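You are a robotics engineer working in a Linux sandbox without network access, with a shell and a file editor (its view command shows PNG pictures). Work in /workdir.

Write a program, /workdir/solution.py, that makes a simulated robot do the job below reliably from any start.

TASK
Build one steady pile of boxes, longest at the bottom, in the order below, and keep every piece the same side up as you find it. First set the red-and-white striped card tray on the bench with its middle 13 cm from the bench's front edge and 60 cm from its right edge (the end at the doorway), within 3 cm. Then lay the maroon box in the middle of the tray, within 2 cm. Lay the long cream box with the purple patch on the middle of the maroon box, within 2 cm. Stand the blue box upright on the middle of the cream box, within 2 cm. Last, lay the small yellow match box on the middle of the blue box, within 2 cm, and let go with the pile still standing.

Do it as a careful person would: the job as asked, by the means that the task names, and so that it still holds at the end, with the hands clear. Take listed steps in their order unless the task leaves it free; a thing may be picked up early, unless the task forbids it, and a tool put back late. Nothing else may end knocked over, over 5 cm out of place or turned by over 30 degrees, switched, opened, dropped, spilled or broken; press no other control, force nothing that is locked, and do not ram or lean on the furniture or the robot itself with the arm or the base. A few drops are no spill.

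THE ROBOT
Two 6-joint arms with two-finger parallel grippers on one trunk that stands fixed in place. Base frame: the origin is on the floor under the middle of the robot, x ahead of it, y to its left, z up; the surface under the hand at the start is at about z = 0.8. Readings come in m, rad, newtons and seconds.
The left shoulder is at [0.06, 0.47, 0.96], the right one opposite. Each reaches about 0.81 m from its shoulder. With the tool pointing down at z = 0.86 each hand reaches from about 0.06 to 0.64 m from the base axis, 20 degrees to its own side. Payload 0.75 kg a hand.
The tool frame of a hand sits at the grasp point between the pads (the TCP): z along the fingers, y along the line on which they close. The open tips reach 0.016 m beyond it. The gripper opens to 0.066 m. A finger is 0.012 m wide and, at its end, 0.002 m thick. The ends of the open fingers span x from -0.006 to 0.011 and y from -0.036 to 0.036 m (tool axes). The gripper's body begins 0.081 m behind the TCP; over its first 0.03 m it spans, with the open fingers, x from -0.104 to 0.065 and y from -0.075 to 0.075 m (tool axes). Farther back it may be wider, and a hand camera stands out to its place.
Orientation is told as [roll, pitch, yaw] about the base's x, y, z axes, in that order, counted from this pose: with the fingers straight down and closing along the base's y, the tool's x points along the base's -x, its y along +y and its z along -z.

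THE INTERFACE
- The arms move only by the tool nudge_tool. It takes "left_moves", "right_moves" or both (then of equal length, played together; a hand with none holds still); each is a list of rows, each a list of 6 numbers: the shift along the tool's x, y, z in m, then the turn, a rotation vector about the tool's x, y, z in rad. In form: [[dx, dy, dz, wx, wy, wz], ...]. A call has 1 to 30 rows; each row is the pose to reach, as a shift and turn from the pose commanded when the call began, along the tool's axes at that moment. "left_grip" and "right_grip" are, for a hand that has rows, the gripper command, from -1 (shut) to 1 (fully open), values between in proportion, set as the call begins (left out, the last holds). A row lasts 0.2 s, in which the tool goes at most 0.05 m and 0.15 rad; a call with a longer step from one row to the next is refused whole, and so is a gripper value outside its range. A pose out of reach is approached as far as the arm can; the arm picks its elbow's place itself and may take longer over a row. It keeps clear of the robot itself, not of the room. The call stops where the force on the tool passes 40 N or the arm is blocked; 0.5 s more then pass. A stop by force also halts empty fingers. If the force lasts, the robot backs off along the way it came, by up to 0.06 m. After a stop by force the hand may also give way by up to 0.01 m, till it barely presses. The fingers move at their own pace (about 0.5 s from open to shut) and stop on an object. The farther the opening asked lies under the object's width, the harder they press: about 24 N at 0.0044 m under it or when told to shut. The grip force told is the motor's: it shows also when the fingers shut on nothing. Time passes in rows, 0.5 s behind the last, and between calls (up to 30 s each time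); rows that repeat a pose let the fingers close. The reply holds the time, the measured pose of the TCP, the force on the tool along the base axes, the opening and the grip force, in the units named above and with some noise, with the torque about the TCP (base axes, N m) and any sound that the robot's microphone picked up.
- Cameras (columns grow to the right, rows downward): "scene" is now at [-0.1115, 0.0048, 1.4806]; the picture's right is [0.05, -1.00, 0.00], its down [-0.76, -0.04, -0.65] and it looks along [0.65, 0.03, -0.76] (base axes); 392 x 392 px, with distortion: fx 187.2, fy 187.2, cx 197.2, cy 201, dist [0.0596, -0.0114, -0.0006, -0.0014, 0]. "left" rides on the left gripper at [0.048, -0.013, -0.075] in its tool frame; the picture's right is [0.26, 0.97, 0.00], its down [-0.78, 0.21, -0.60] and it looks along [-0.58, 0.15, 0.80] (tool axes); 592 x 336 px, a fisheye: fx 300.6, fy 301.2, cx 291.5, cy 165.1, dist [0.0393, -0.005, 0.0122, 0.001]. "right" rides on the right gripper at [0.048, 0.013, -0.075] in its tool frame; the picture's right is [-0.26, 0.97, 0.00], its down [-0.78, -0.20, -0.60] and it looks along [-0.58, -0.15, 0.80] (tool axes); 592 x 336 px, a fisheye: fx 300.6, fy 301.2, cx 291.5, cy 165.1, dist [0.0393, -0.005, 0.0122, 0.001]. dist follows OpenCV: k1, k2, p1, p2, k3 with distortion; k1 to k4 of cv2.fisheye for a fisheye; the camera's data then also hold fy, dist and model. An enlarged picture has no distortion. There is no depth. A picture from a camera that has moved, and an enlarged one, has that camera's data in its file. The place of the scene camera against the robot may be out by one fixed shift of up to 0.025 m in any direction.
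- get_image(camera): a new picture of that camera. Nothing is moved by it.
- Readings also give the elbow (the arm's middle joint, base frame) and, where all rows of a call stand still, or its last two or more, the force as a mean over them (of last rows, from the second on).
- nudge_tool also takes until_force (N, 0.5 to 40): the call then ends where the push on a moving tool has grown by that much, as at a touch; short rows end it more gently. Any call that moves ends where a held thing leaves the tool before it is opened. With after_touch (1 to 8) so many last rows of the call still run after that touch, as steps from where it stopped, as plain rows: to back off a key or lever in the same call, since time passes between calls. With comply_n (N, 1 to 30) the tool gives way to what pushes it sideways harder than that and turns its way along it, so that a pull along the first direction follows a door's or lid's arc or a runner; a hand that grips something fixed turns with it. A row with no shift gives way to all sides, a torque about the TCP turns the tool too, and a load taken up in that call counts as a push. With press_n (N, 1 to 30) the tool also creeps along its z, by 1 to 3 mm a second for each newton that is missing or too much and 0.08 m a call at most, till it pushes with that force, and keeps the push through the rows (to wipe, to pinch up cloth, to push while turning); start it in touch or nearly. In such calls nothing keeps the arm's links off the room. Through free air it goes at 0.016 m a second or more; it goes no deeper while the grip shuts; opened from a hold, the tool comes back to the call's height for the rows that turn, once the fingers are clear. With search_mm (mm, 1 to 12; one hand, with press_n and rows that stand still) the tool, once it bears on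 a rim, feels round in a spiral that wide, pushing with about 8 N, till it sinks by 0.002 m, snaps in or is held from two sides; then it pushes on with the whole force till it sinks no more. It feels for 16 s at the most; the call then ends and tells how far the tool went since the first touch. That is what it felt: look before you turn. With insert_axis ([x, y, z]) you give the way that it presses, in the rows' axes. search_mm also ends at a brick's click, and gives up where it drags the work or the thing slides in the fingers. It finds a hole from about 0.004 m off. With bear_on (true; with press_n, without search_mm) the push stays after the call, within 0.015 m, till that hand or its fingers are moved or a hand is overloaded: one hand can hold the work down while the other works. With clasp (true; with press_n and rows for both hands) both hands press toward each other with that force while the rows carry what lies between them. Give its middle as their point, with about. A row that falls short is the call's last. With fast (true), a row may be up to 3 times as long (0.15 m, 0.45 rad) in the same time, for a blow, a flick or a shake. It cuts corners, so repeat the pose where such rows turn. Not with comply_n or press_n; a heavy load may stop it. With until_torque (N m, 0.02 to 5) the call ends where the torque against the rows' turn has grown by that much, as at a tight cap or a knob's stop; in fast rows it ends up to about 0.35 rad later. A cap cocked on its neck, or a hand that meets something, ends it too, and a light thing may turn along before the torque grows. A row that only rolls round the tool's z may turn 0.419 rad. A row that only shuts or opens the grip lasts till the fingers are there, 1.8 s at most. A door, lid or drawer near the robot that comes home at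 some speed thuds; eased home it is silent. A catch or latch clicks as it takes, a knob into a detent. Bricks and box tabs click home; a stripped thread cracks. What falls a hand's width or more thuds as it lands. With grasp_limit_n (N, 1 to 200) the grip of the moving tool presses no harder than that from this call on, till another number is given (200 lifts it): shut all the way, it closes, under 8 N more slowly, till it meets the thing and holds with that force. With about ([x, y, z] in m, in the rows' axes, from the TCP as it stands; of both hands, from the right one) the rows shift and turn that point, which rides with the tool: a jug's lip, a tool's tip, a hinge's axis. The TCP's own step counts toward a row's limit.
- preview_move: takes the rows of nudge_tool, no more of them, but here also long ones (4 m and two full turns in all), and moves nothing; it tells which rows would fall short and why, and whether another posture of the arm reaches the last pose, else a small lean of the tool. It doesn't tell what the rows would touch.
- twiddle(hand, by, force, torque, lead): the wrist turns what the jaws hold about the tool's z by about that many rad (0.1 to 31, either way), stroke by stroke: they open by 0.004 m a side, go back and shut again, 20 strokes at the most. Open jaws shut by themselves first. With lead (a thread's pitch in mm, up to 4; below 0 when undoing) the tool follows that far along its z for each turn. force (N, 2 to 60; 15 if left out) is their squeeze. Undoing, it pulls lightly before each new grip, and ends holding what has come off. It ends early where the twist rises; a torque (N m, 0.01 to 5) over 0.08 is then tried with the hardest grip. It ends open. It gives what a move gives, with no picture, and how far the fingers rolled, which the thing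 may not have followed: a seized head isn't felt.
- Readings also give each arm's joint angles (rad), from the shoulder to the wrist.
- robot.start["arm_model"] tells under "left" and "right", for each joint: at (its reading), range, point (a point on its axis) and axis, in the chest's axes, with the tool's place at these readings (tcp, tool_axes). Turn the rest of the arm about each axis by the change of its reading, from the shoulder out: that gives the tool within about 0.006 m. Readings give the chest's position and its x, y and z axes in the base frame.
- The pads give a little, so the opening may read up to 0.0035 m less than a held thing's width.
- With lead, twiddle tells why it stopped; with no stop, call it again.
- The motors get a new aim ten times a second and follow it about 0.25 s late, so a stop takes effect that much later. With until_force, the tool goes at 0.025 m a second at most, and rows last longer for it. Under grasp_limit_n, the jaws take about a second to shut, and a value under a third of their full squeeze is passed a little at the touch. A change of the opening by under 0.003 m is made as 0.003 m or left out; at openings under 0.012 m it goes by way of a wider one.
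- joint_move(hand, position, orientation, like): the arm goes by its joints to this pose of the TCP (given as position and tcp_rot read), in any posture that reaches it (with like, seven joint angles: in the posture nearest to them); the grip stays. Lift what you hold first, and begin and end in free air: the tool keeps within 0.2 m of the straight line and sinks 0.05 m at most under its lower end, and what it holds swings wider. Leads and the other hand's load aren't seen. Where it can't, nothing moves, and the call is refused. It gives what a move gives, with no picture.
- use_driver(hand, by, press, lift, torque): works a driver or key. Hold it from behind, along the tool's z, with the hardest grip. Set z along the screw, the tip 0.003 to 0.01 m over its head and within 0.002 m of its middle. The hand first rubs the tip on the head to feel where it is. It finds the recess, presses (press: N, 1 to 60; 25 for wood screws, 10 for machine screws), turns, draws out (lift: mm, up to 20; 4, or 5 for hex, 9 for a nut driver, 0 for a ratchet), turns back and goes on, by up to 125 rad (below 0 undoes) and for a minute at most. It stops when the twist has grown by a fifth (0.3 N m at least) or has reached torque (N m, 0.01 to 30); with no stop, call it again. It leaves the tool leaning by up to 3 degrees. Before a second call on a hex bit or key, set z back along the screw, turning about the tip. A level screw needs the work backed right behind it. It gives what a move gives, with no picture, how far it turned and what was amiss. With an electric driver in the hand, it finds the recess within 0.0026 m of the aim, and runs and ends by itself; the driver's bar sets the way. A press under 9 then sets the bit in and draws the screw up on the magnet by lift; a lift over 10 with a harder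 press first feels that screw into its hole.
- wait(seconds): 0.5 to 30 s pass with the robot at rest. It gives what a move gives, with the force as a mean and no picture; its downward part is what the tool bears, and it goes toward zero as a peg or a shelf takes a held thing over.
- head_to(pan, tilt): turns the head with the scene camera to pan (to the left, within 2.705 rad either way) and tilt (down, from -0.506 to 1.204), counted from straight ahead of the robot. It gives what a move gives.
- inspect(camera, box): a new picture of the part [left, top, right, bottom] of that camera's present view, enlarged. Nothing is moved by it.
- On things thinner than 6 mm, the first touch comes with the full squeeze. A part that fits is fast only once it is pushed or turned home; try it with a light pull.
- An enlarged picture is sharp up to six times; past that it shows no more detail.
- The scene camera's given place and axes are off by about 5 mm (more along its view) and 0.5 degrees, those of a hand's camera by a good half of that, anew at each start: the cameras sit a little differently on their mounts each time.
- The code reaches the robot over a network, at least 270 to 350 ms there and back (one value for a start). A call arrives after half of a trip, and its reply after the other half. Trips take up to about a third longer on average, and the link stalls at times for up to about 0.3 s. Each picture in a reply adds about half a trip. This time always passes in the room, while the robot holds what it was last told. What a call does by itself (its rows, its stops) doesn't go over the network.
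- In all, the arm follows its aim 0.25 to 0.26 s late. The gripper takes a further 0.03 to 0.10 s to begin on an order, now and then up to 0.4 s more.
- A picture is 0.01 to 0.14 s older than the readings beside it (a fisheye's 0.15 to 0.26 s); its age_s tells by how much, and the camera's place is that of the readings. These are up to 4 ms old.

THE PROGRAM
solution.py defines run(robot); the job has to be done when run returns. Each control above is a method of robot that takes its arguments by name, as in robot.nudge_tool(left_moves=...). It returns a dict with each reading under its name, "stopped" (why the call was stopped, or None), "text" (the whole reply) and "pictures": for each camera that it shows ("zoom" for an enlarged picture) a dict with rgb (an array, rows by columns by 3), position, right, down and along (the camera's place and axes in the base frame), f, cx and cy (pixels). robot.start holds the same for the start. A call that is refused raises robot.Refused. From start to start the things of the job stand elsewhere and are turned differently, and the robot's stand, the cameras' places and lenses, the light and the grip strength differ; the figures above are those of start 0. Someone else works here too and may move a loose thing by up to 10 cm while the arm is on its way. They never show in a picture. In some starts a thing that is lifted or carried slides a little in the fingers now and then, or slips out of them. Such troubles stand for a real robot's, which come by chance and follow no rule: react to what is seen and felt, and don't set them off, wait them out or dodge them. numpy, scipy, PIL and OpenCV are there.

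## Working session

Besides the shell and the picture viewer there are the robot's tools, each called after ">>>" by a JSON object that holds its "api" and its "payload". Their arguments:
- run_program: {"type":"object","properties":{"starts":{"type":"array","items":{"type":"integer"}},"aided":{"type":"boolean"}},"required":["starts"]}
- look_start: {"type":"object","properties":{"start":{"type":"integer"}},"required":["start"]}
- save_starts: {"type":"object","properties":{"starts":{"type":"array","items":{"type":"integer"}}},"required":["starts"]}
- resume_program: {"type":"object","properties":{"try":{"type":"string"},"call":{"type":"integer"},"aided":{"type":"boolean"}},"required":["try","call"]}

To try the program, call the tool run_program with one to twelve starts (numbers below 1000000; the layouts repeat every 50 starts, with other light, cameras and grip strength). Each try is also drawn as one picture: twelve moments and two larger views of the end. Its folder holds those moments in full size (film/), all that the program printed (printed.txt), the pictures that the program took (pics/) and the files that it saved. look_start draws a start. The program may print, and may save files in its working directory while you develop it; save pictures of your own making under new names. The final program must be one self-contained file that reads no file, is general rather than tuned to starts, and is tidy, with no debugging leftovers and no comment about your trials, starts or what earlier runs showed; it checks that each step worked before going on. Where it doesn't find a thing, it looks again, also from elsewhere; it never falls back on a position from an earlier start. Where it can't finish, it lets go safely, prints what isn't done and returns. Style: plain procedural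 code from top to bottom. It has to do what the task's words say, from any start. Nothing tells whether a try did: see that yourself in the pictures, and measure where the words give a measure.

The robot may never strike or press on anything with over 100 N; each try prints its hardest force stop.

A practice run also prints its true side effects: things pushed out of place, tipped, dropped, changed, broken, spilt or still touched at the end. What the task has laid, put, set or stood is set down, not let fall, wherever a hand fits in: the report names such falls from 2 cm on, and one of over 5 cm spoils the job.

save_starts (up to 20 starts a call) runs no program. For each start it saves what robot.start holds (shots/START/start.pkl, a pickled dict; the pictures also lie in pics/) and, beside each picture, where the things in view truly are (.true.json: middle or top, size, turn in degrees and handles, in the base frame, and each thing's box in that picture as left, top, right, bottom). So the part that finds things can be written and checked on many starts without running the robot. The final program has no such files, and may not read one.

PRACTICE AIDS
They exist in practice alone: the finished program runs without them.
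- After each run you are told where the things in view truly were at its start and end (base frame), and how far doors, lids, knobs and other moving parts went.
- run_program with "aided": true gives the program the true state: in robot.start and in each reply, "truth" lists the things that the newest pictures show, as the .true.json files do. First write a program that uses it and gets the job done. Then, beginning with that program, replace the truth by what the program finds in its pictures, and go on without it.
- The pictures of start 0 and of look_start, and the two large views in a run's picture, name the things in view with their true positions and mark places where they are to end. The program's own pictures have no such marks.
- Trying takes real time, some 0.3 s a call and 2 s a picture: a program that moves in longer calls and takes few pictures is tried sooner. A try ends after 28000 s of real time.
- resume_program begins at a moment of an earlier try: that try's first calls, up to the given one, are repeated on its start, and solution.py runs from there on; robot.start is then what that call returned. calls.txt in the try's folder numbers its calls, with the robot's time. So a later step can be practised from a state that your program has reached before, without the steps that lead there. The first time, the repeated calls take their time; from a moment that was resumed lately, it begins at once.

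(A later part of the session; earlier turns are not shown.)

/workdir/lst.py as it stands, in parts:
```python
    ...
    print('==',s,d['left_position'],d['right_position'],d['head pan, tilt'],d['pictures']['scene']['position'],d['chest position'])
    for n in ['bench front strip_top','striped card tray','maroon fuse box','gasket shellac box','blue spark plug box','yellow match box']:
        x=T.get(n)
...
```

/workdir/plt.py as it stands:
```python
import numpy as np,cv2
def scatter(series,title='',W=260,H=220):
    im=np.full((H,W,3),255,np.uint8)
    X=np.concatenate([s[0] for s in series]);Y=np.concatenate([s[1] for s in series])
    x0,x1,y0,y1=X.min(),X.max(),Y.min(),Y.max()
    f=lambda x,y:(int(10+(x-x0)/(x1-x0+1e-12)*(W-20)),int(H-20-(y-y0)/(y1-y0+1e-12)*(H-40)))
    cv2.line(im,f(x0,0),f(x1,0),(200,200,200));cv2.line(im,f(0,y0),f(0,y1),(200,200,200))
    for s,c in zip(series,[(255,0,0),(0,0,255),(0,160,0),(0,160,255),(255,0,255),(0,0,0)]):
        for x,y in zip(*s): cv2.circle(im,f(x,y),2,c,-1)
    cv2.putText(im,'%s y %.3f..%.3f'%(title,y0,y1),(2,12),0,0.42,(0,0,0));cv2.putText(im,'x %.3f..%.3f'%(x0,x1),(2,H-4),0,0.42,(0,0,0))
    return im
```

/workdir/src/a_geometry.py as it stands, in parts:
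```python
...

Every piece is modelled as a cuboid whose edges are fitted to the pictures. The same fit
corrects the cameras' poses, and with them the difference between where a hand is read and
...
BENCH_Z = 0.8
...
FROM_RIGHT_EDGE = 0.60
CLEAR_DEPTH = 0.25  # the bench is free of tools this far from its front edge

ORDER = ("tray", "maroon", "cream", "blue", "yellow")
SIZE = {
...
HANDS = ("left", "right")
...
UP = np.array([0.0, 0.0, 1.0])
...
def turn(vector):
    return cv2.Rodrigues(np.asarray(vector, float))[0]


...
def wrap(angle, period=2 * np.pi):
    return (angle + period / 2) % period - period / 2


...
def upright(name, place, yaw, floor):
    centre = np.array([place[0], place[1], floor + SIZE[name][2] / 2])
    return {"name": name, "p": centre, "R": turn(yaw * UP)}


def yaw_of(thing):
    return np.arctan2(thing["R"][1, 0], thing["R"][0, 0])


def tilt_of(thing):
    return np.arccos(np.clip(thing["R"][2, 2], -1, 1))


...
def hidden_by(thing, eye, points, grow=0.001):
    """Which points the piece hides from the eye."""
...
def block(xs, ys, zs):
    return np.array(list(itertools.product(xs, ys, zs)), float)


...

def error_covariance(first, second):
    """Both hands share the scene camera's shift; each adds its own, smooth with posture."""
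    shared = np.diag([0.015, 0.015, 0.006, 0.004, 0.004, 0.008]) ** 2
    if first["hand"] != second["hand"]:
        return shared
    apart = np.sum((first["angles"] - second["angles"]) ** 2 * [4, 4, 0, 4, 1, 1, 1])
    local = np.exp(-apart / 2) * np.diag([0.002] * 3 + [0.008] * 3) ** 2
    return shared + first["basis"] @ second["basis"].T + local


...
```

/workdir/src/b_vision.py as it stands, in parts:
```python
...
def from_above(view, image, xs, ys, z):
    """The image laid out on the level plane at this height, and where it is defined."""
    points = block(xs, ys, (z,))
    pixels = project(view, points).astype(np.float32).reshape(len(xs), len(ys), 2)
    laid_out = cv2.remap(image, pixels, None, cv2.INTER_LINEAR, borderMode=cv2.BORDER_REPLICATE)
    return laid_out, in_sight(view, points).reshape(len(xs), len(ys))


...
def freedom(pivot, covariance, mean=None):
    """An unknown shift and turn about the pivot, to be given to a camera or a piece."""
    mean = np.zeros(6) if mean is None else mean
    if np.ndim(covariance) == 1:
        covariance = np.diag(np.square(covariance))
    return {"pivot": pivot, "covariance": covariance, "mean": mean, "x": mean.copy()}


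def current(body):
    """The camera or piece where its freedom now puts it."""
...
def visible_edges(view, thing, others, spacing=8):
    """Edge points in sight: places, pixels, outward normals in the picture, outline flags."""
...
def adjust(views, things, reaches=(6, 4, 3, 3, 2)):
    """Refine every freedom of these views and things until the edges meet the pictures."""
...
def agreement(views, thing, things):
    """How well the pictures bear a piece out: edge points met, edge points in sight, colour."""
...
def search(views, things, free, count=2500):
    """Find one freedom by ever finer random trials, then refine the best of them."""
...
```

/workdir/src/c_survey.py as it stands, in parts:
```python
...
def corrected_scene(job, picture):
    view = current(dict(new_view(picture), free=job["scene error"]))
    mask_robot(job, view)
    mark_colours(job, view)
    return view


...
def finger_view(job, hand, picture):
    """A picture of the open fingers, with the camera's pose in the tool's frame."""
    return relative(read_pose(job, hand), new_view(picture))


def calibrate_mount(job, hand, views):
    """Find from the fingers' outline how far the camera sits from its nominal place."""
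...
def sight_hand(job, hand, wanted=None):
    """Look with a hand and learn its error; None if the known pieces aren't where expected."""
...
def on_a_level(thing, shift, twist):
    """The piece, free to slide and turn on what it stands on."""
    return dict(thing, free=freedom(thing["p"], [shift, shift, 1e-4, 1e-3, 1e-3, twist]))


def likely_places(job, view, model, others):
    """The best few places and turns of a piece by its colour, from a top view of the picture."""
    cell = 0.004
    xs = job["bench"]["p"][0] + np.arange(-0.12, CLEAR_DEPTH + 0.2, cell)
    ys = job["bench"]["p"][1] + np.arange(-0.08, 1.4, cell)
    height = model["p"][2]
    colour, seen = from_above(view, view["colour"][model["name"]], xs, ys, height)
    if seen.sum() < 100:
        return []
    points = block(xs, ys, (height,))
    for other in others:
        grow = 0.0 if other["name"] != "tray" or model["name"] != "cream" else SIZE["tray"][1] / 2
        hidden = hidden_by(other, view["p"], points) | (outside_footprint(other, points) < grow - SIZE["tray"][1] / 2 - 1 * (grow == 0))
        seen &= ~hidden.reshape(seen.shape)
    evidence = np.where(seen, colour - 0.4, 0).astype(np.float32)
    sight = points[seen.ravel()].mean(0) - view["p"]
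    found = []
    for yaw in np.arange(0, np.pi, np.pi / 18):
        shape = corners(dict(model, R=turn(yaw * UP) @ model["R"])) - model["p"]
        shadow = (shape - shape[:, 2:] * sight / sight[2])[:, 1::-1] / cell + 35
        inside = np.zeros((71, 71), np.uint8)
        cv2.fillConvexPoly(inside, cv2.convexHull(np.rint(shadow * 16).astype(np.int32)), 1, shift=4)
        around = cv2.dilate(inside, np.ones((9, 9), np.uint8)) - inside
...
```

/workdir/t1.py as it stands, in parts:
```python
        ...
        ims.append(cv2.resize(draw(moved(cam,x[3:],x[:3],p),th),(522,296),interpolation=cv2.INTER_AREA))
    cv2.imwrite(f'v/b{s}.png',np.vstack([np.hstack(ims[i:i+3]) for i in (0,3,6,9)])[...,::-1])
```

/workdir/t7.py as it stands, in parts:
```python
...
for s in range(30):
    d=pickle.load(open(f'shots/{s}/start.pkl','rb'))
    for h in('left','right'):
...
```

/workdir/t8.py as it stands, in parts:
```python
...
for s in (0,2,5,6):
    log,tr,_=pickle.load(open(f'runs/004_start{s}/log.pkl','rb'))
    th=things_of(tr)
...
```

```bash
cd /workdir/src && python3 - <<'E'
s=open('c_survey.py').read()
a=s.index("    for other in others:\n        grow")
b=s.index("    evidence = np.where")
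s=s[:a]+"""    for other in others:
        seen &= ~hidden_by(other, view["p"], points).reshape(seen.shape)
"""+s[b:]
s=s.replace("""    if seen.sum() < 100:
        return []
    points = block(xs, ys, (height,))
    for other in others:
        seen &= ~hidden_by(other, view["p"], points).reshape(seen.shape)
""","""    points = block(xs, ys, (height,))
    for other in others:
        seen &= ~hidden_by(other, view["p"], points).reshape(seen.shape)
    if seen.sum() < 100:
        return []
""")
s+='''

def others_than(job, name):
    return [thing for thing in job["things"].values() if thing["name"] != name]


def fit_thing(job, views, thing, count=1200):
    """Fit a piece that has a freedom; the result carries how well the pictures agree."""
    things = others_than(job, thing["name"]) + [thing]
    search(views, things, thing["free"], count)
    fit = agreement(views, thing, things)
    convincing = fit["count"] >= 8 and fit["share"] > 0.5 and fit["colour"] > 0.45
    return dict(current(thing), fit=fit, merit=fit["share"] + 0.5 * fit["colour"], sure=convincing)


def fit_standing(job, views, thing, shift, twist):
    """Fit a piece on its level. The blue box is so nearly square that both ways round are tried."""
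    best = fit_thing(job, views, on_a_level(thing, shift, twist))
    if thing["name"] == "blue" and tilt_of(thing) < 0.3:
        across = dict(best, R=turn(np.pi / 2 * UP) @ best["R"])
        best = max(best, fit_thing(job, views, on_a_level(across, 0.002, 0.03)), key=lambda t: t["merit"])
    return best


def find_in(job, views, models):
    """The best convincing fit of any of these models of one piece, anywhere in the pictures."""
    places = [(place, view) for view in views for model in models
              for place in likely_places(job, view, model, others_than(job, model["name"]))]
    places.sort(key=lambda entry: -entry[0]["match"])
    fits = [fit_standing(job, [view], place, 0.006, 0.15) for place, view in places[:3 * len(models)]]
    fits = [fit for fit in fits if fit["sure"]]
    return max(fits, key=lambda fit: fit["merit"] + fit["match"], default=None)


def step_profiles(view, xs, ys, axis):
    """Colour steps along one base axis, in a top view of the bench."""
    picture, seen = from_above(view, view["contrast"], xs, ys, BENCH_Z)
    picture = cv2.GaussianBlur(picture, (0, 0), 1.0)
    seen = cv2.erode(seen.astype(np.uint8), np.ones((7, 7), np.uint8))
    return np.gradient(picture, axis=axis) * seen[..., None], seen


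def line_strengths(steps, seen, slope, pieces):
    """For every row, the colour step that most of a line with this slope has."""
    height, width = seen.shape
    shear = np.float32([[1, 0, 0], [slope, 1, -slope * width / 2]])
    flags = cv2.INTER_LINEAR | cv2.WARP_INVERSE_MAP
    steps = cv2.warpAffine(steps, shear, (width, height), flags=flags)
    seen = cv2.warpAffine(seen.astype(np.float32), shear, (width, height), flags=flags)
    strengths = [np.linalg.norm(steps[:, part].sum(1), axis=1) / (seen[:, part].sum(1) + 3)
                 for part in np.array_split(np.arange(width), pieces)]
    return np.median(strengths, axis=0)


def find_bench(job, views):
    """The bench's front right corner, with x pointing into the bench and y along its front."""
    cell = 0.002
    behind = np.median([thing["p"][0] for thing in job["things"].values()]) - 0.03
    xs, ys = np.arange(behind - 0.25, behind, cell), np.arange(-0.5, 0.5, cell)
    steps, seen = (sum(layers) for layers in zip(*[step_profiles(view, xs, ys, 0) for view in views]))
    slope = max(np.arange(-0.2, 0.2, 0.004), key=lambda s: np.sum(line_strengths(steps, seen, s, 9) ** 2))
    strength = line_strengths(steps, seen, slope, 9)
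    peaks = (strength[1:-1] > strength[2:]) & (strength[1:-1] >= strength[:-2]) & (strength[1:-1] > FRONT_STEP)
    if not peaks.any():
        return None
    front = np.array([xs[1:-1][peaks].max(), ys.mean(), BENCH_Z])
    axes = turn(-np.arctan(slope) * UP)
    xs, ys = front[0] - 0.6 * slope + np.arange(0.02, 0.2, cell), np.arange(-0.95, -0.35, cell)
    steps, seen = (sum(layers) for layers in zip(*[step_profiles(view, xs, ys, 1) for view in views]))
    strength = line_strengths(steps.transpose(1, 0, 2).copy(), seen.T.copy(), -slope, 5)
    if strength.max() < 4 * FRONT_STEP:
        return None
    right = np.array([xs.mean(), ys[strength.argmax()], BENCH_Z])
    return {"p": front + axes[:, 1] * ((right - front) @ axes[:, 1]), "R": axes}


def calibrate_scene(job, views):
    """The pieces' known sizes give the scene camera's true height and lean over the bench."""
    free = freedom(views[0]["p"], [0.015, 0.015, 0.015, 0.006, 0.006, 0.006])
    views = [dict(view, free=free) for view in views]
    things = [on_a_level(thing, 0.05, 0.1) for thing in job["things"].values()]
    adjust(views, things, (4, 4, 3, 3, 3, 2, 2))
    job["scene error"] = free
    job["things"] = {thing["name"]: current(thing) for thing in things}
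    return [current(view) for view in views]


'''
open('c_survey.py','w').write(s)
s=open('a_geometry.py').read()
s=s.replace('CLEAR_DEPTH = 0.25  # the bench is free of tools this far from its front edge\n','CLEAR_DEPTH = 0.25  # the bench is free of tools this far from its front edge\nFRONT_STEP = 0.008  # the least colour step, per 2 mm, that counts as the bench\'s front edge\n')
open('a_geometry.py','w').write(s)
E
cd /workdir; cat > devlib.py <<'E'
import pickle,json,sys,time
exec(''.join(open('/workdir/src/'+f).read() for f in ('a_geometry.py','b_vision.py','c_survey.py')))
np.set_printoptions(precision=3,suppress=True,linewidth=170)
TN={'striped card tray':'tray','maroon fuse box':'maroon','gasket shellac box':'cream','blue spark plug box':'blue','yellow match box':'yellow'}
def truth_things(truth):
    return {TN[t['name']]:upright(TN[t['name']],t['centre'],np.radians(t['yaw']),t['foot_top_z'][0]) for t in truth if t['name'] in TN and 'centre' in t}
def mkjob(read,model):
    return dict(read=read,arm={h:{k:np.array(v) for k,v in model[h].items()} for h in HANDS},chest={'p':np.array([0,0,.96]),'R':np.eye(3)},sightings=[],noises=[],things={},mount={h:np.zeros(3) for h in HANDS},bench={'p':np.array([0.28,-0.6,0.8]),'R':np.eye(3)},**{'scene error':None})
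def overlay(view,things,sc=1):
    view=current(view);things=[current(t) for t in things]
    im=view['rgb'].copy();m=np.isfinite(view['robot depth']);im[m]=(im[m]*0.8+np.array([40,0,40])).astype(np.uint8)
    im=cv2.resize(im,None,fx=sc,fy=sc,interpolation=cv2.INTER_CUBIC)
    for t in things:
        for u in visible_edges(view,t,things)[1]: cv2.circle(im,tuple(np.int32(((u+.5)*sc-.5)*16)),14,(0,255,0),-1,cv2.LINE_AA,4)
    return im
def sheet(ims,path,cols=4,h=300):
    rows=[]
    ims=[cv2.resize(i,(int(i.shape[1]*h/i.shape[0]),h),interpolation=cv2.INTER_AREA) for i in ims]
    for k in range(0,len(ims),cols): rows.append(np.hstack(ims[k:k+cols]))
    W=max(r.shape[1] for r in rows)
    cv2.imwrite(path,np.vstack([np.pad(r,((0,0),(0,W-r.shape[1]),(0,0))) for r in rows])[...,::-1])
E
cat > t9.py <<'E'
from devlib import *
import devlib
class Fake:
    def get_image(s,camera): return {'pictures':{camera:s.pic}}
for s in (0,2,5,6):
    log,tr,model=pickle.load(open(f'runs/004_start{s}/log.pkl','rb'))
    T=truth_things(tr);job=mkjob(log[0]['read'],model);t0=time.time()
    wide=[corrected_scene(job,l['pic']) for l in log if l['name'] in('wide',)]
    for n in('tray','cream','blue','maroon','yellow'):
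        f=find_in(job,wide,[upright(n,(0,0),0,BENCH_Z)])
        if f: job['things'][n]=f
        else: print('missing',n)
    close={TN[l['name'][2:]]:corrected_scene(job,l['pic']) for l in log if l['name'][:2]=='z '}
    for n in list(job['things']): job['things'][n]=fit_standing(job,[close[n]],job['things'][n],0.003,0.05)
    views=calibrate_scene(job,list(close.values())+wide)
    cor=corrected_scene(job,[l['pic'] for l in log if l['name']=='corner'][0])
    job['bench']=find_bench(job,views[5:]+[cor])
    strip=[t for t in tr if t['name']=='bench front strip'][0]['top']
    print(s,'scene',job['scene error']['x'],'bench err',(job['bench']['p']-np.array(strip)-[-0.13,-0.63,0])*1000,np.degrees(yaw_of(job['bench'])),'t %.1f'%(time.time()-t0))
    for n,t in job['things'].items(): print('   ',n,(t['p']-T[n]['p'])*1000,'yaw %.1f'%np.degrees(wrap(yaw_of(t)-yaw_of(T[n]),np.pi)),{k:round(float(v),2) for k,v in t['fit'].items()})
    job['robot']=Fake();ims=[];t0=time.time()
    st=pickle.load(open(f'shots/{s}/start.pkl','rb'))
    for h in HANDS:
        job['read']=st;calibrate_mount(job,h,[finger_view(job,h,st['pictures'][h])])
    print('   mount',job['mount']['left']*1000,job['mount']['right']*1000)
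    for l in log:
        hand=l['name'].split()[0]
        if hand not in HANDS: continue
        job['read']=l['read'];job['robot'].pic=l['pic']
        v=sight_hand(job,hand)
        if v is None: print('   ',l['name'],'FAILED');continue
        d=v['free']['x']-v['free']['mean']
        print('    %-28s'%l['name'],'innov',np.round(d[:3]*1000,1),np.round(np.degrees(d[3:]),1),'prior sd',np.round(np.sqrt(np.diag(v['free']['covariance']))[:3]*1000,1),[(n[0],int(f['count']),round(f['share'],2),round(float(f['colour']),2)) for n,t in job['things'].items() for f in [agreement([v],t,list(job['things'].values()))] if f['count']>8].__repr__().replace('np.float64','').replace(' ',''))
        ims.append(overlay(v,job['things'].values()))
    print('   t %.1f'%(time.time()-t0));sheet(ims,f'v/b{s}.png',3)
E
python3 t9.py
```

```text
0 scene [ 0.005 -0.001 -0.007  0.006  0.01  -0.   ] bench err [76.137 -6.     0.   ] 0.0 t 4.0
    tray [-4.863 -2.969 -0.   ] yaw -0.3 {'met': 54.35, 'count': 77.0, 'share': 0.71, 'colour': 0.97}
    cream [-8.309 -7.557  0.004] yaw -0.1 {'met': 74.54, 'count': 81.0, 'share': 0.92, 'colour': 1.0}
    blue [-7.756 -7.372  0.006] yaw -1.0 {'met': 54.58, 'count': 67.0, 'share': 0.81, 'colour': 1.0}
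    maroon [-9.079 -7.549 -0.003] yaw -0.1 {'met': 78.84, 'count': 90.0, 'share': 0.88, 'colour': 1.0}
    yellow [-7.901 -7.145  0.   ] yaw -0.0 {'met': 44.0, 'count': 44.0, 'share': 1.0, 'colour': 0.61}
   mount [-0.997  2.02   0.038] [-1.237  2.462  0.26 ]
    right maroon fuse box 0      innov [ -7.4 -13.   -0.7] [-2.8  0.2  5.3] prior sd [15.8 15.9  8.3] [('c',27,(1.0),0.5),('b',19,(0.88),1.0),('m',71,(1.0),1.0),('y',20,(1.0),0.56)]
    right maroon fuse box 1      innov [ 1.3 -0.  -0.1] [-0.3  0.3  0. ] prior sd [1.8 1.5 1.6] [('c',23,(1.0),0.5),('b',10,(0.93),1.0),('m',47,(0.05),0.46),('y',14,(1.0),0.5)]
    right gasket shellac box 0   innov [ 2.1 -1.4 -1.3] [ 0.1 -0.   0.2] prior sd [2.  2.1 2. ] [('c',56,(1.0),1.0),('b',14,(1.0),1.0),('m',78,(0.14),0.63),('y',24,(0.93),0.2)]
    right gasket shellac box 1   innov [0.9 1.7 0.1] [-0.1  0.2  0.1] prior sd [1.6 1.6 1.6] [('c',42,(1.0),1.0),('m',47,(0.12),0.54),('y',19,(0.95),0.35)]
    right blue spark plug box 0  innov [ 1.5  2.3 -7. ] [-0.3 -0.1  0. ] prior sd [3.6 3.1 3.5] [('t',31,(0.68),1.0),('b',32,(1.0),1.0)]
    right blue spark plug box 1  innov [-2.1 -1.2 -1.2] [-0.1 -0.1 -0.2] prior sd [2.3 2.  2.4] [('t',36,(0.56),1.0),('b',54,(1.0),0.99)]
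    left striped card tray 0     innov [-2.5  2.1 -2.5] [-0.9 -2.3 -2.7] prior sd [6.4 6.  6.1] [('t',52,(1.0),0.82),('b',10,(1.0),1.0)]
    left striped card tray 1     innov [-0.  -0.6  0.2] [-0.2  0.1 -0. ] prior sd [2.9 1.9 2.1] [('t',44,(1.0),0.93)]
    left blue spark plug box 0   innov [-2.7 -4.2  1.9] [ 0.4 -0.5  1.6] prior sd [3.8 2.9 3.2] [('t',50,(0.41),1.0),('b',44,(0.97),1.0),('m',32,(0.41),0.9)]
    left blue spark plug box 1   innov [-0.8 -0.5  1.5] [-0.3 -0.1 -0.3] prior sd [1.9 1.6 1.8] [('t',28,(0.23),1.0),('b',56,(0.98),1.0),('m',21,(0.43),0.9)]
    left yellow match box 0      innov [-0.  -1.9  0.3] [ 0.7  0.3 -0.6] prior sd [1.9 1.9 1.8] [('t',26,(0.66),1.0),('b',50,(1.0),1.0),('y',35,(1.0),0.83)]
    left yellow match box 1      innov [ 0.3 -0.4 -0. ] [ 0.5  0.2 -0.4] prior sd [1.3 1.2 1.3] [('t',22,(0.52),1.0),('b',57,(0.97),1.0),('y',28,(0.99),1.0)]
   t 3.2
2 scene [ 0.002  0.001 -0.002 -0.005  0.006  0.   ] bench err [ 80.475 -11.119   0.   ] -0.45835645800044145 t 3.8
    tray [ -0.644 -13.477  -0.001] yaw -0.2 {'met': 48.49, 'count': 74.0, 'share': 0.66, 'colour': 0.87}
    cream [ -5.079 -10.421   0.004] yaw -0.2 {'met': 74.0, 'count': 74.0, 'share': 1.0, 'colour': 0.97}
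    blue [-3.739 -9.894  0.004] yaw -0.1 {'met': 60.85, 'count': 61.0, 'share': 1.0, 'colour': 1.0}
    maroon [ -5.35  -10.857  -0.001] yaw -0.1 {'met': 80.32, 'count': 81.0, 'share': 0.99, 'colour': 1.0}
    yellow [-4.244 -9.463 -0.001] yaw -0.4 {'met': 35.0, 'count': 35.0, 'share': 1.0, 'colour': 0.78}
   mount [ 0.133  1.805 -2.209] [ 4.577  0.475 -0.891]
    right maroon fuse box 0      innov [ -4.6 -11.3   1.2] [1.3 0.1 2.5] prior sd [15.7 16.   8.5] [('t',19,(0.72),0.97),('c',42,(1.0),0.66),('b',35,(1.0),0.86),('m',51,(0.99),1.0)]
    right maroon fuse box 1      innov [ 3.8 -1.   3.8] [-0.7 -0.1  0.7] prior sd [1.7 1.6 1.6] [('c',35,(0.94),0.63),('b',34,(0.95),1.0),('m',44,(0.42),1.0)]
    right gasket shellac box 0   innov [-0.3  0.3 -2.6] [ 0.7  0.6 -0.1] prior sd [2.6 2.7 2.6] [('c',55,(1.0),1.0),('b',18,(1.0),1.0),('m',44,(0.3),0.14),('y',18,(1.0),0.72)]
    right gasket shellac box 1   innov [-1.7  1.8 -1.2] [ 0.1  0.2 -0.1] prior sd [1.6 1.6 1.7] [('c',41,(1.0),1.0),('m',58,(0.23),0.25),('y',14,(0.96),0.74)]
    right blue spark plug box 0  innov [-0.5  0.9 -3.3] [-0.9 -0.1  0. ] prior sd [5.  4.3 3.4] [('t',35,(0.6),1.0),('b',21,(1.0),1.0),('m',16,(0.29),1.0)]
    right blue spark plug box 1  innov [ 0.1  0.  -0.6] [ 0. -0. -0.] prior sd [1.9 1.4 1.8] [('t',38,(0.58),1.0),('b',31,(1.0),1.0),('m',16,(0.28),1.0)]
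    left striped card tray 0     innov [ 3.  -3.4 -1.1] [-0.7  0.5  0.8] prior sd [6.1 6.1 6.1] [('t',51,(0.98),0.99)]
    left striped card tray 1     innov [-0.2 -1.1  0.3] [ 0.   0.2 -0.1] prior sd [3.1 2.  2.2] [('t',39,(1.0),1.0)]
    left blue spark plug box 0   innov [3.6 5.  0.5] [1.1 0.5 0.3] prior sd [4.3 3.8 3.2] [('b',43,(1.0),1.0),('m',31,(0.25),0.7),('y',28,(0.94),0.16)]
    left blue spark plug box 1   innov [-2.2  0.6  1.4] [ 0.  -0.3 -0. ] prior sd [1.8 1.7 1.9] [('b',56,(0.99),1.0),('m',26,(0.32),0.81),('y',33,(0.95),0.2)]
    left yellow match box 0      innov [-0.4  1.   2.4] [ 0.2 -0.3 -0.1] prior sd [2.1 2.1 1.8] [('c',34,(0.9),0.45),('b',46,(1.0),1.0),('m',15,(0.21),0.0),('y',35,(0.98),0.78)]
    left yellow match box 1      innov [ 0.2  0.2 -0. ] [-0.1 -0.2  0.1] prior sd [1.6 1.5 1.5] [('c',42,(0.92),0.45),('b',10,(1.0),1.0),('m',10,(0.61),0.0),('y',24,(0.97),1.0)]
   t 3.2
5 scene [ 0.004 -0.    -0.008  0.     0.006  0.   ] bench err [83.898 -2.     0.   ] 0.0 t 4.1
    tray [24.062  4.279 -0.002] yaw 0.1 {'met': 66.86, 'count': 76.0, 'share': 0.88, 'colour': 0.99}
    cream [17.172 -3.098  0.005] yaw 0.1 {'met': 76.96, 'count': 84.0, 'share': 0.92, 'colour': 0.71}
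    blue [16.898 -3.401  0.008] yaw -0.2 {'met': 43.71, 'count': 52.0, 'share': 0.84, 'colour': 1.0}
    maroon [16.751 -2.599 -0.004] yaw 0.1 {'met': 78.1, 'count': 88.0, 'share': 0.89, 'colour': 1.0}
    yellow [16.417 -2.853  0.004] yaw -0.2 {'met': 42.9, 'count': 45.0, 'share': 0.95, 'colour': 0.64}
   mount [ 2.572 -0.402 -1.874] [ 0.369 -2.061  0.859]
    right maroon fuse box 0      innov [18.5 -1.4 -2.4] [-1.2 -1.3  4.5] prior sd [15.7 15.9  8.4] [('t',17,(0.2),1.0),('c',21,(1.0),0.72),('b',31,(0.92),0.9),('m',66,(0.93),1.0)]
    right maroon fuse box 1      innov [-1.6  0.3  1.2] [ 0.4 -0.3  0.1] prior sd [1.9 1.6 1.7] [('b',27,(0.81),0.76),('m',44,(1.0),1.0)]
    right gasket shellac box 0   innov [ 1.5 -1.5 -0.6] [ 0.  -0.2  0.2] prior sd [2.9 2.8 2.8] [('c',57,(0.92),1.0),('b',17,(1.0),1.0),('m',24,(1.0),1.0),('y',20,(1.0),0.58)]
    right gasket shellac box 1   innov [-0.5  1.4 -0.4] [-0. -0.  0.] prior sd [1.7 1.6 1.8] [('c',40,(1.0),1.0),('b',12,(1.0),1.0),('m',36,(0.91),1.0),('y',16,(1.0),0.53)]
    right blue spark plug box 0  innov [ 1.1  1.5 -1.9] [-0.2 -0.1 -0.3] prior sd [2.5 2.1 2. ] [('t',38,(0.56),1.0),('b',47,(0.99),1.0),('y',23,(0.98),0.57)]
    right blue spark plug box 1  innov [-1.   0.2 -0.6] [-0.1  0.1  0. ] prior sd [1.6 1.5 1.7] [('t',44,(0.51),1.0),('b',55,(1.0),0.99),('y',31,(1.0),0.59)]
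    left striped card tray 0     innov [ 3.8 11.  -1.3] [ 3.1 -1.4 -5.4] prior sd [6.3 6.2 6.3] [('t',47,(0.9),0.99)]
    left striped card tray 1     innov [ 1.1 -2.  -0.4] [ 0.4  0.2 -0.1] prior sd [4.7 3.7 2.5] [('t',37,(0.91),0.99)]
    left blue spark plug box 0   innov [-3.6 -0.1 -5.3] [ 1.8  1.2 -0.4] prior sd [5.2 4.8 3.6] [('c',20,(1.0),0.5),('b',37,(1.0),0.86),('m',36,(1.0),1.0)]
    left blue spark plug box 1   innov [-1.  -0.7 -0.8] [ 0. -0.  0.] prior sd [1.8 1.7 2.1] [('c',23,(1.0),0.5),('b',56,(0.99),0.66),('m',33,(0.97),1.0)]
    left yellow match box 0      innov [1.6 1.4 2. ] [0.4 0.6 0.4] prior sd [2.5 2.6 2.3] [('c',27,(0.87),0.6),('b',63,(1.0),1.0),('m',32,(0.97),1.0),('y',35,(1.0),0.92)]
    left yellow match box 1      innov [0.6 0.  2.7] [-0.1  0.1  0.2] prior sd [1.6 1.6 1.6] [('c',31,(0.89),0.58),('b',60,(0.98),0.96),('m',42,(1.0),1.0),('y',25,(1.0),1.0)]
   t 3.2
6 scene [ 0.003  0.001 -0.006 -0.003  0.005  0.   ] bench err [ 75.47 -10.     0.  ] 0.0 t 3.8
    tray [11.47  -2.94  -0.001] yaw -0.1 {'met': 57.25, 'count': 67.0, 'share': 0.85, 'colour': 1.0}
    cream [  5.735 -10.77    0.003] yaw -0.1 {'met': 63.0, 'count': 64.0, 'share': 0.98, 'colour': 0.75}
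    blue [ 7.653 -9.808  0.001] yaw -0.3 {'met': 48.73, 'count': 49.0, 'share': 0.99, 'colour': 1.0}
    maroon [  6.181 -10.786   0.002] yaw 0.1 {'met': 62.34, 'count': 66.0, 'share': 0.94, 'colour': 1.0}
    yellow [ 6.55  -9.649  0.   ] yaw 0.6 {'met': 33.18, 'count': 36.0, 'share': 0.92, 'colour': 0.6}
   mount [ 0.479  3.112 -3.777] [-1.572 -0.234  1.859]
    right maroon fuse box 0      innov [  7.2 -11.5   0.2] [ 0.   0.5 -0.7] prior sd [15.7 16.   8.5] [('t',17,(0.81),1.0),('c',26,(1.0),0.53),('b',39,(1.0),0.86),('m',50,(1.0),1.0)]
    right maroon fuse box 1      innov [-0.5  0.3  0.1] [-0.  -0.1  0. ] prior sd [1.7 1.5 1.6] [('t',10,(0.91),0.99),('c',11,(1.0),0.54),('b',33,(0.99),1.0),('m',43,(1.0),1.0)]
    right gasket shellac box 0   innov [-0.4 -0.5 -2.6] [ 0.4 -0.1  0. ] prior sd [2.9 3.  2.9] [('c',57,(1.0),1.0),('b',15,(0.94),0.9),('m',25,(0.92),1.0),('y',18,(0.94),0.51)]
    right gasket shellac box 1   innov [-0.4  0.5  0.8] [-0.1 -0.3 -0. ] prior sd [1.6 1.7 1.8] [('c',40,(1.0),1.0),('m',40,(0.73),1.0),('y',24,(0.96),0.6)]
    right blue spark plug box 0  innov [ 2.3  0.3 -0.6] [-0.2 -0.1  0.1] prior sd [4.4 3.7 3.3] [('t',31,(0.8),1.0),('b',19,(1.0),1.0)]
    right blue spark plug box 1  innov [ 0.3  0.4 -0.8] [0.  0.1 0.1] prior sd [2.2 1.5 2. ] [('t',33,(0.74),1.0),('b',24,(1.0),1.0)]
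    left striped card tray 0     innov [ 3.3  0.3 -3.9] [-1.2 -3.3  1.4] prior sd [6.  6.1 6. ] [('t',52,(1.0),0.96)]
    left striped card tray 1     innov [0.3 0.7 0.4] [-0.1  0.1  0. ] prior sd [3.4 3.2 2.2] [('t',45,(1.0),0.99)]
    left blue spark plug box 0   innov [-4.7 -4.7  3.8] [-0.5  0.3 -0.6] prior sd [4.2 3.9 3.6] [('c',30,(0.87),0.49),('b',31,(1.0),1.0)]
    left blue spark plug box 1   innov [-1.9  0.6  0.9] [ 0.1 -0.2 -0.1] prior sd [2.  1.7 2.2] [('b',43,(1.0),1.0)]
    left yellow match box 0      innov [ 0.6 -3.5 -0.1] [ 0.5 -0.1  0.4] prior sd [3.6 3.6 2.3] [('c',13,(0.99),0.51),('b',41,(0.99),1.0),('y',35,(1.0),0.4)]
    left yellow match box 1      innov [ 0.2  0.  -1. ] [0.1 0.1 0. ] prior sd [1.6 1.4 1.4] [('c',17,(0.85),0.03),('m',9,(0.84),1.0),('y',24,(0.92),0.88)]
   t 2.8
```

```bash
cd /workdir; cat > t10.py <<'E'
from devlib import *
from plt import scatter
ims=[];pl=[]
for s in (0,2,5,6):
    log,tr,model=pickle.load(open(f'runs/004_start{s}/log.pkl','rb'))
    T=truth_things(tr);job=mkjob(log[0]['read'],model)
    wide=[corrected_scene(job,l['pic']) for l in log if l['name'] in('wide',)]
    for n in('tray','cream','blue','maroon','yellow'): job['things'][n]=find_in(job,wide,[upright(n,(0,0),0,BENCH_Z)])
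    close={TN[l['name'][2:]]:corrected_scene(job,l['pic']) for l in log if l['name'][:2]=='z '}
    t=fit_standing(job,[close['tray']],job['things']['tray'],0.003,0.05)
    ims.append(overlay(close['tray'],[t],2)[100:700,150:650])
    xs,ys=np.arange(0.15,0.45,0.002),np.arange(-.5,.5,0.002)
    steps,seen=(sum(l) for l in zip(*[step_profiles(v,xs,ys,0) for v in wide]))
    slope=max(np.arange(-0.2,0.2,0.004),key=lambda s:np.sum(line_strengths(steps,seen,s,9)**2))
    pl.append(scatter([(xs,np.minimum(line_strengths(steps,seen,slope,9),0.2))],'s%d %.3f'%(s,slope),500,250))
cv2.imwrite('v/a.png',cv2.resize(np.vstack([np.hstack(ims)[...,::-1],np.hstack(pl)]),None,fx=.8,fy=.8,interpolation=cv2.INTER_AREA))
E
python3 t10.py
```

```text
(no output)
```

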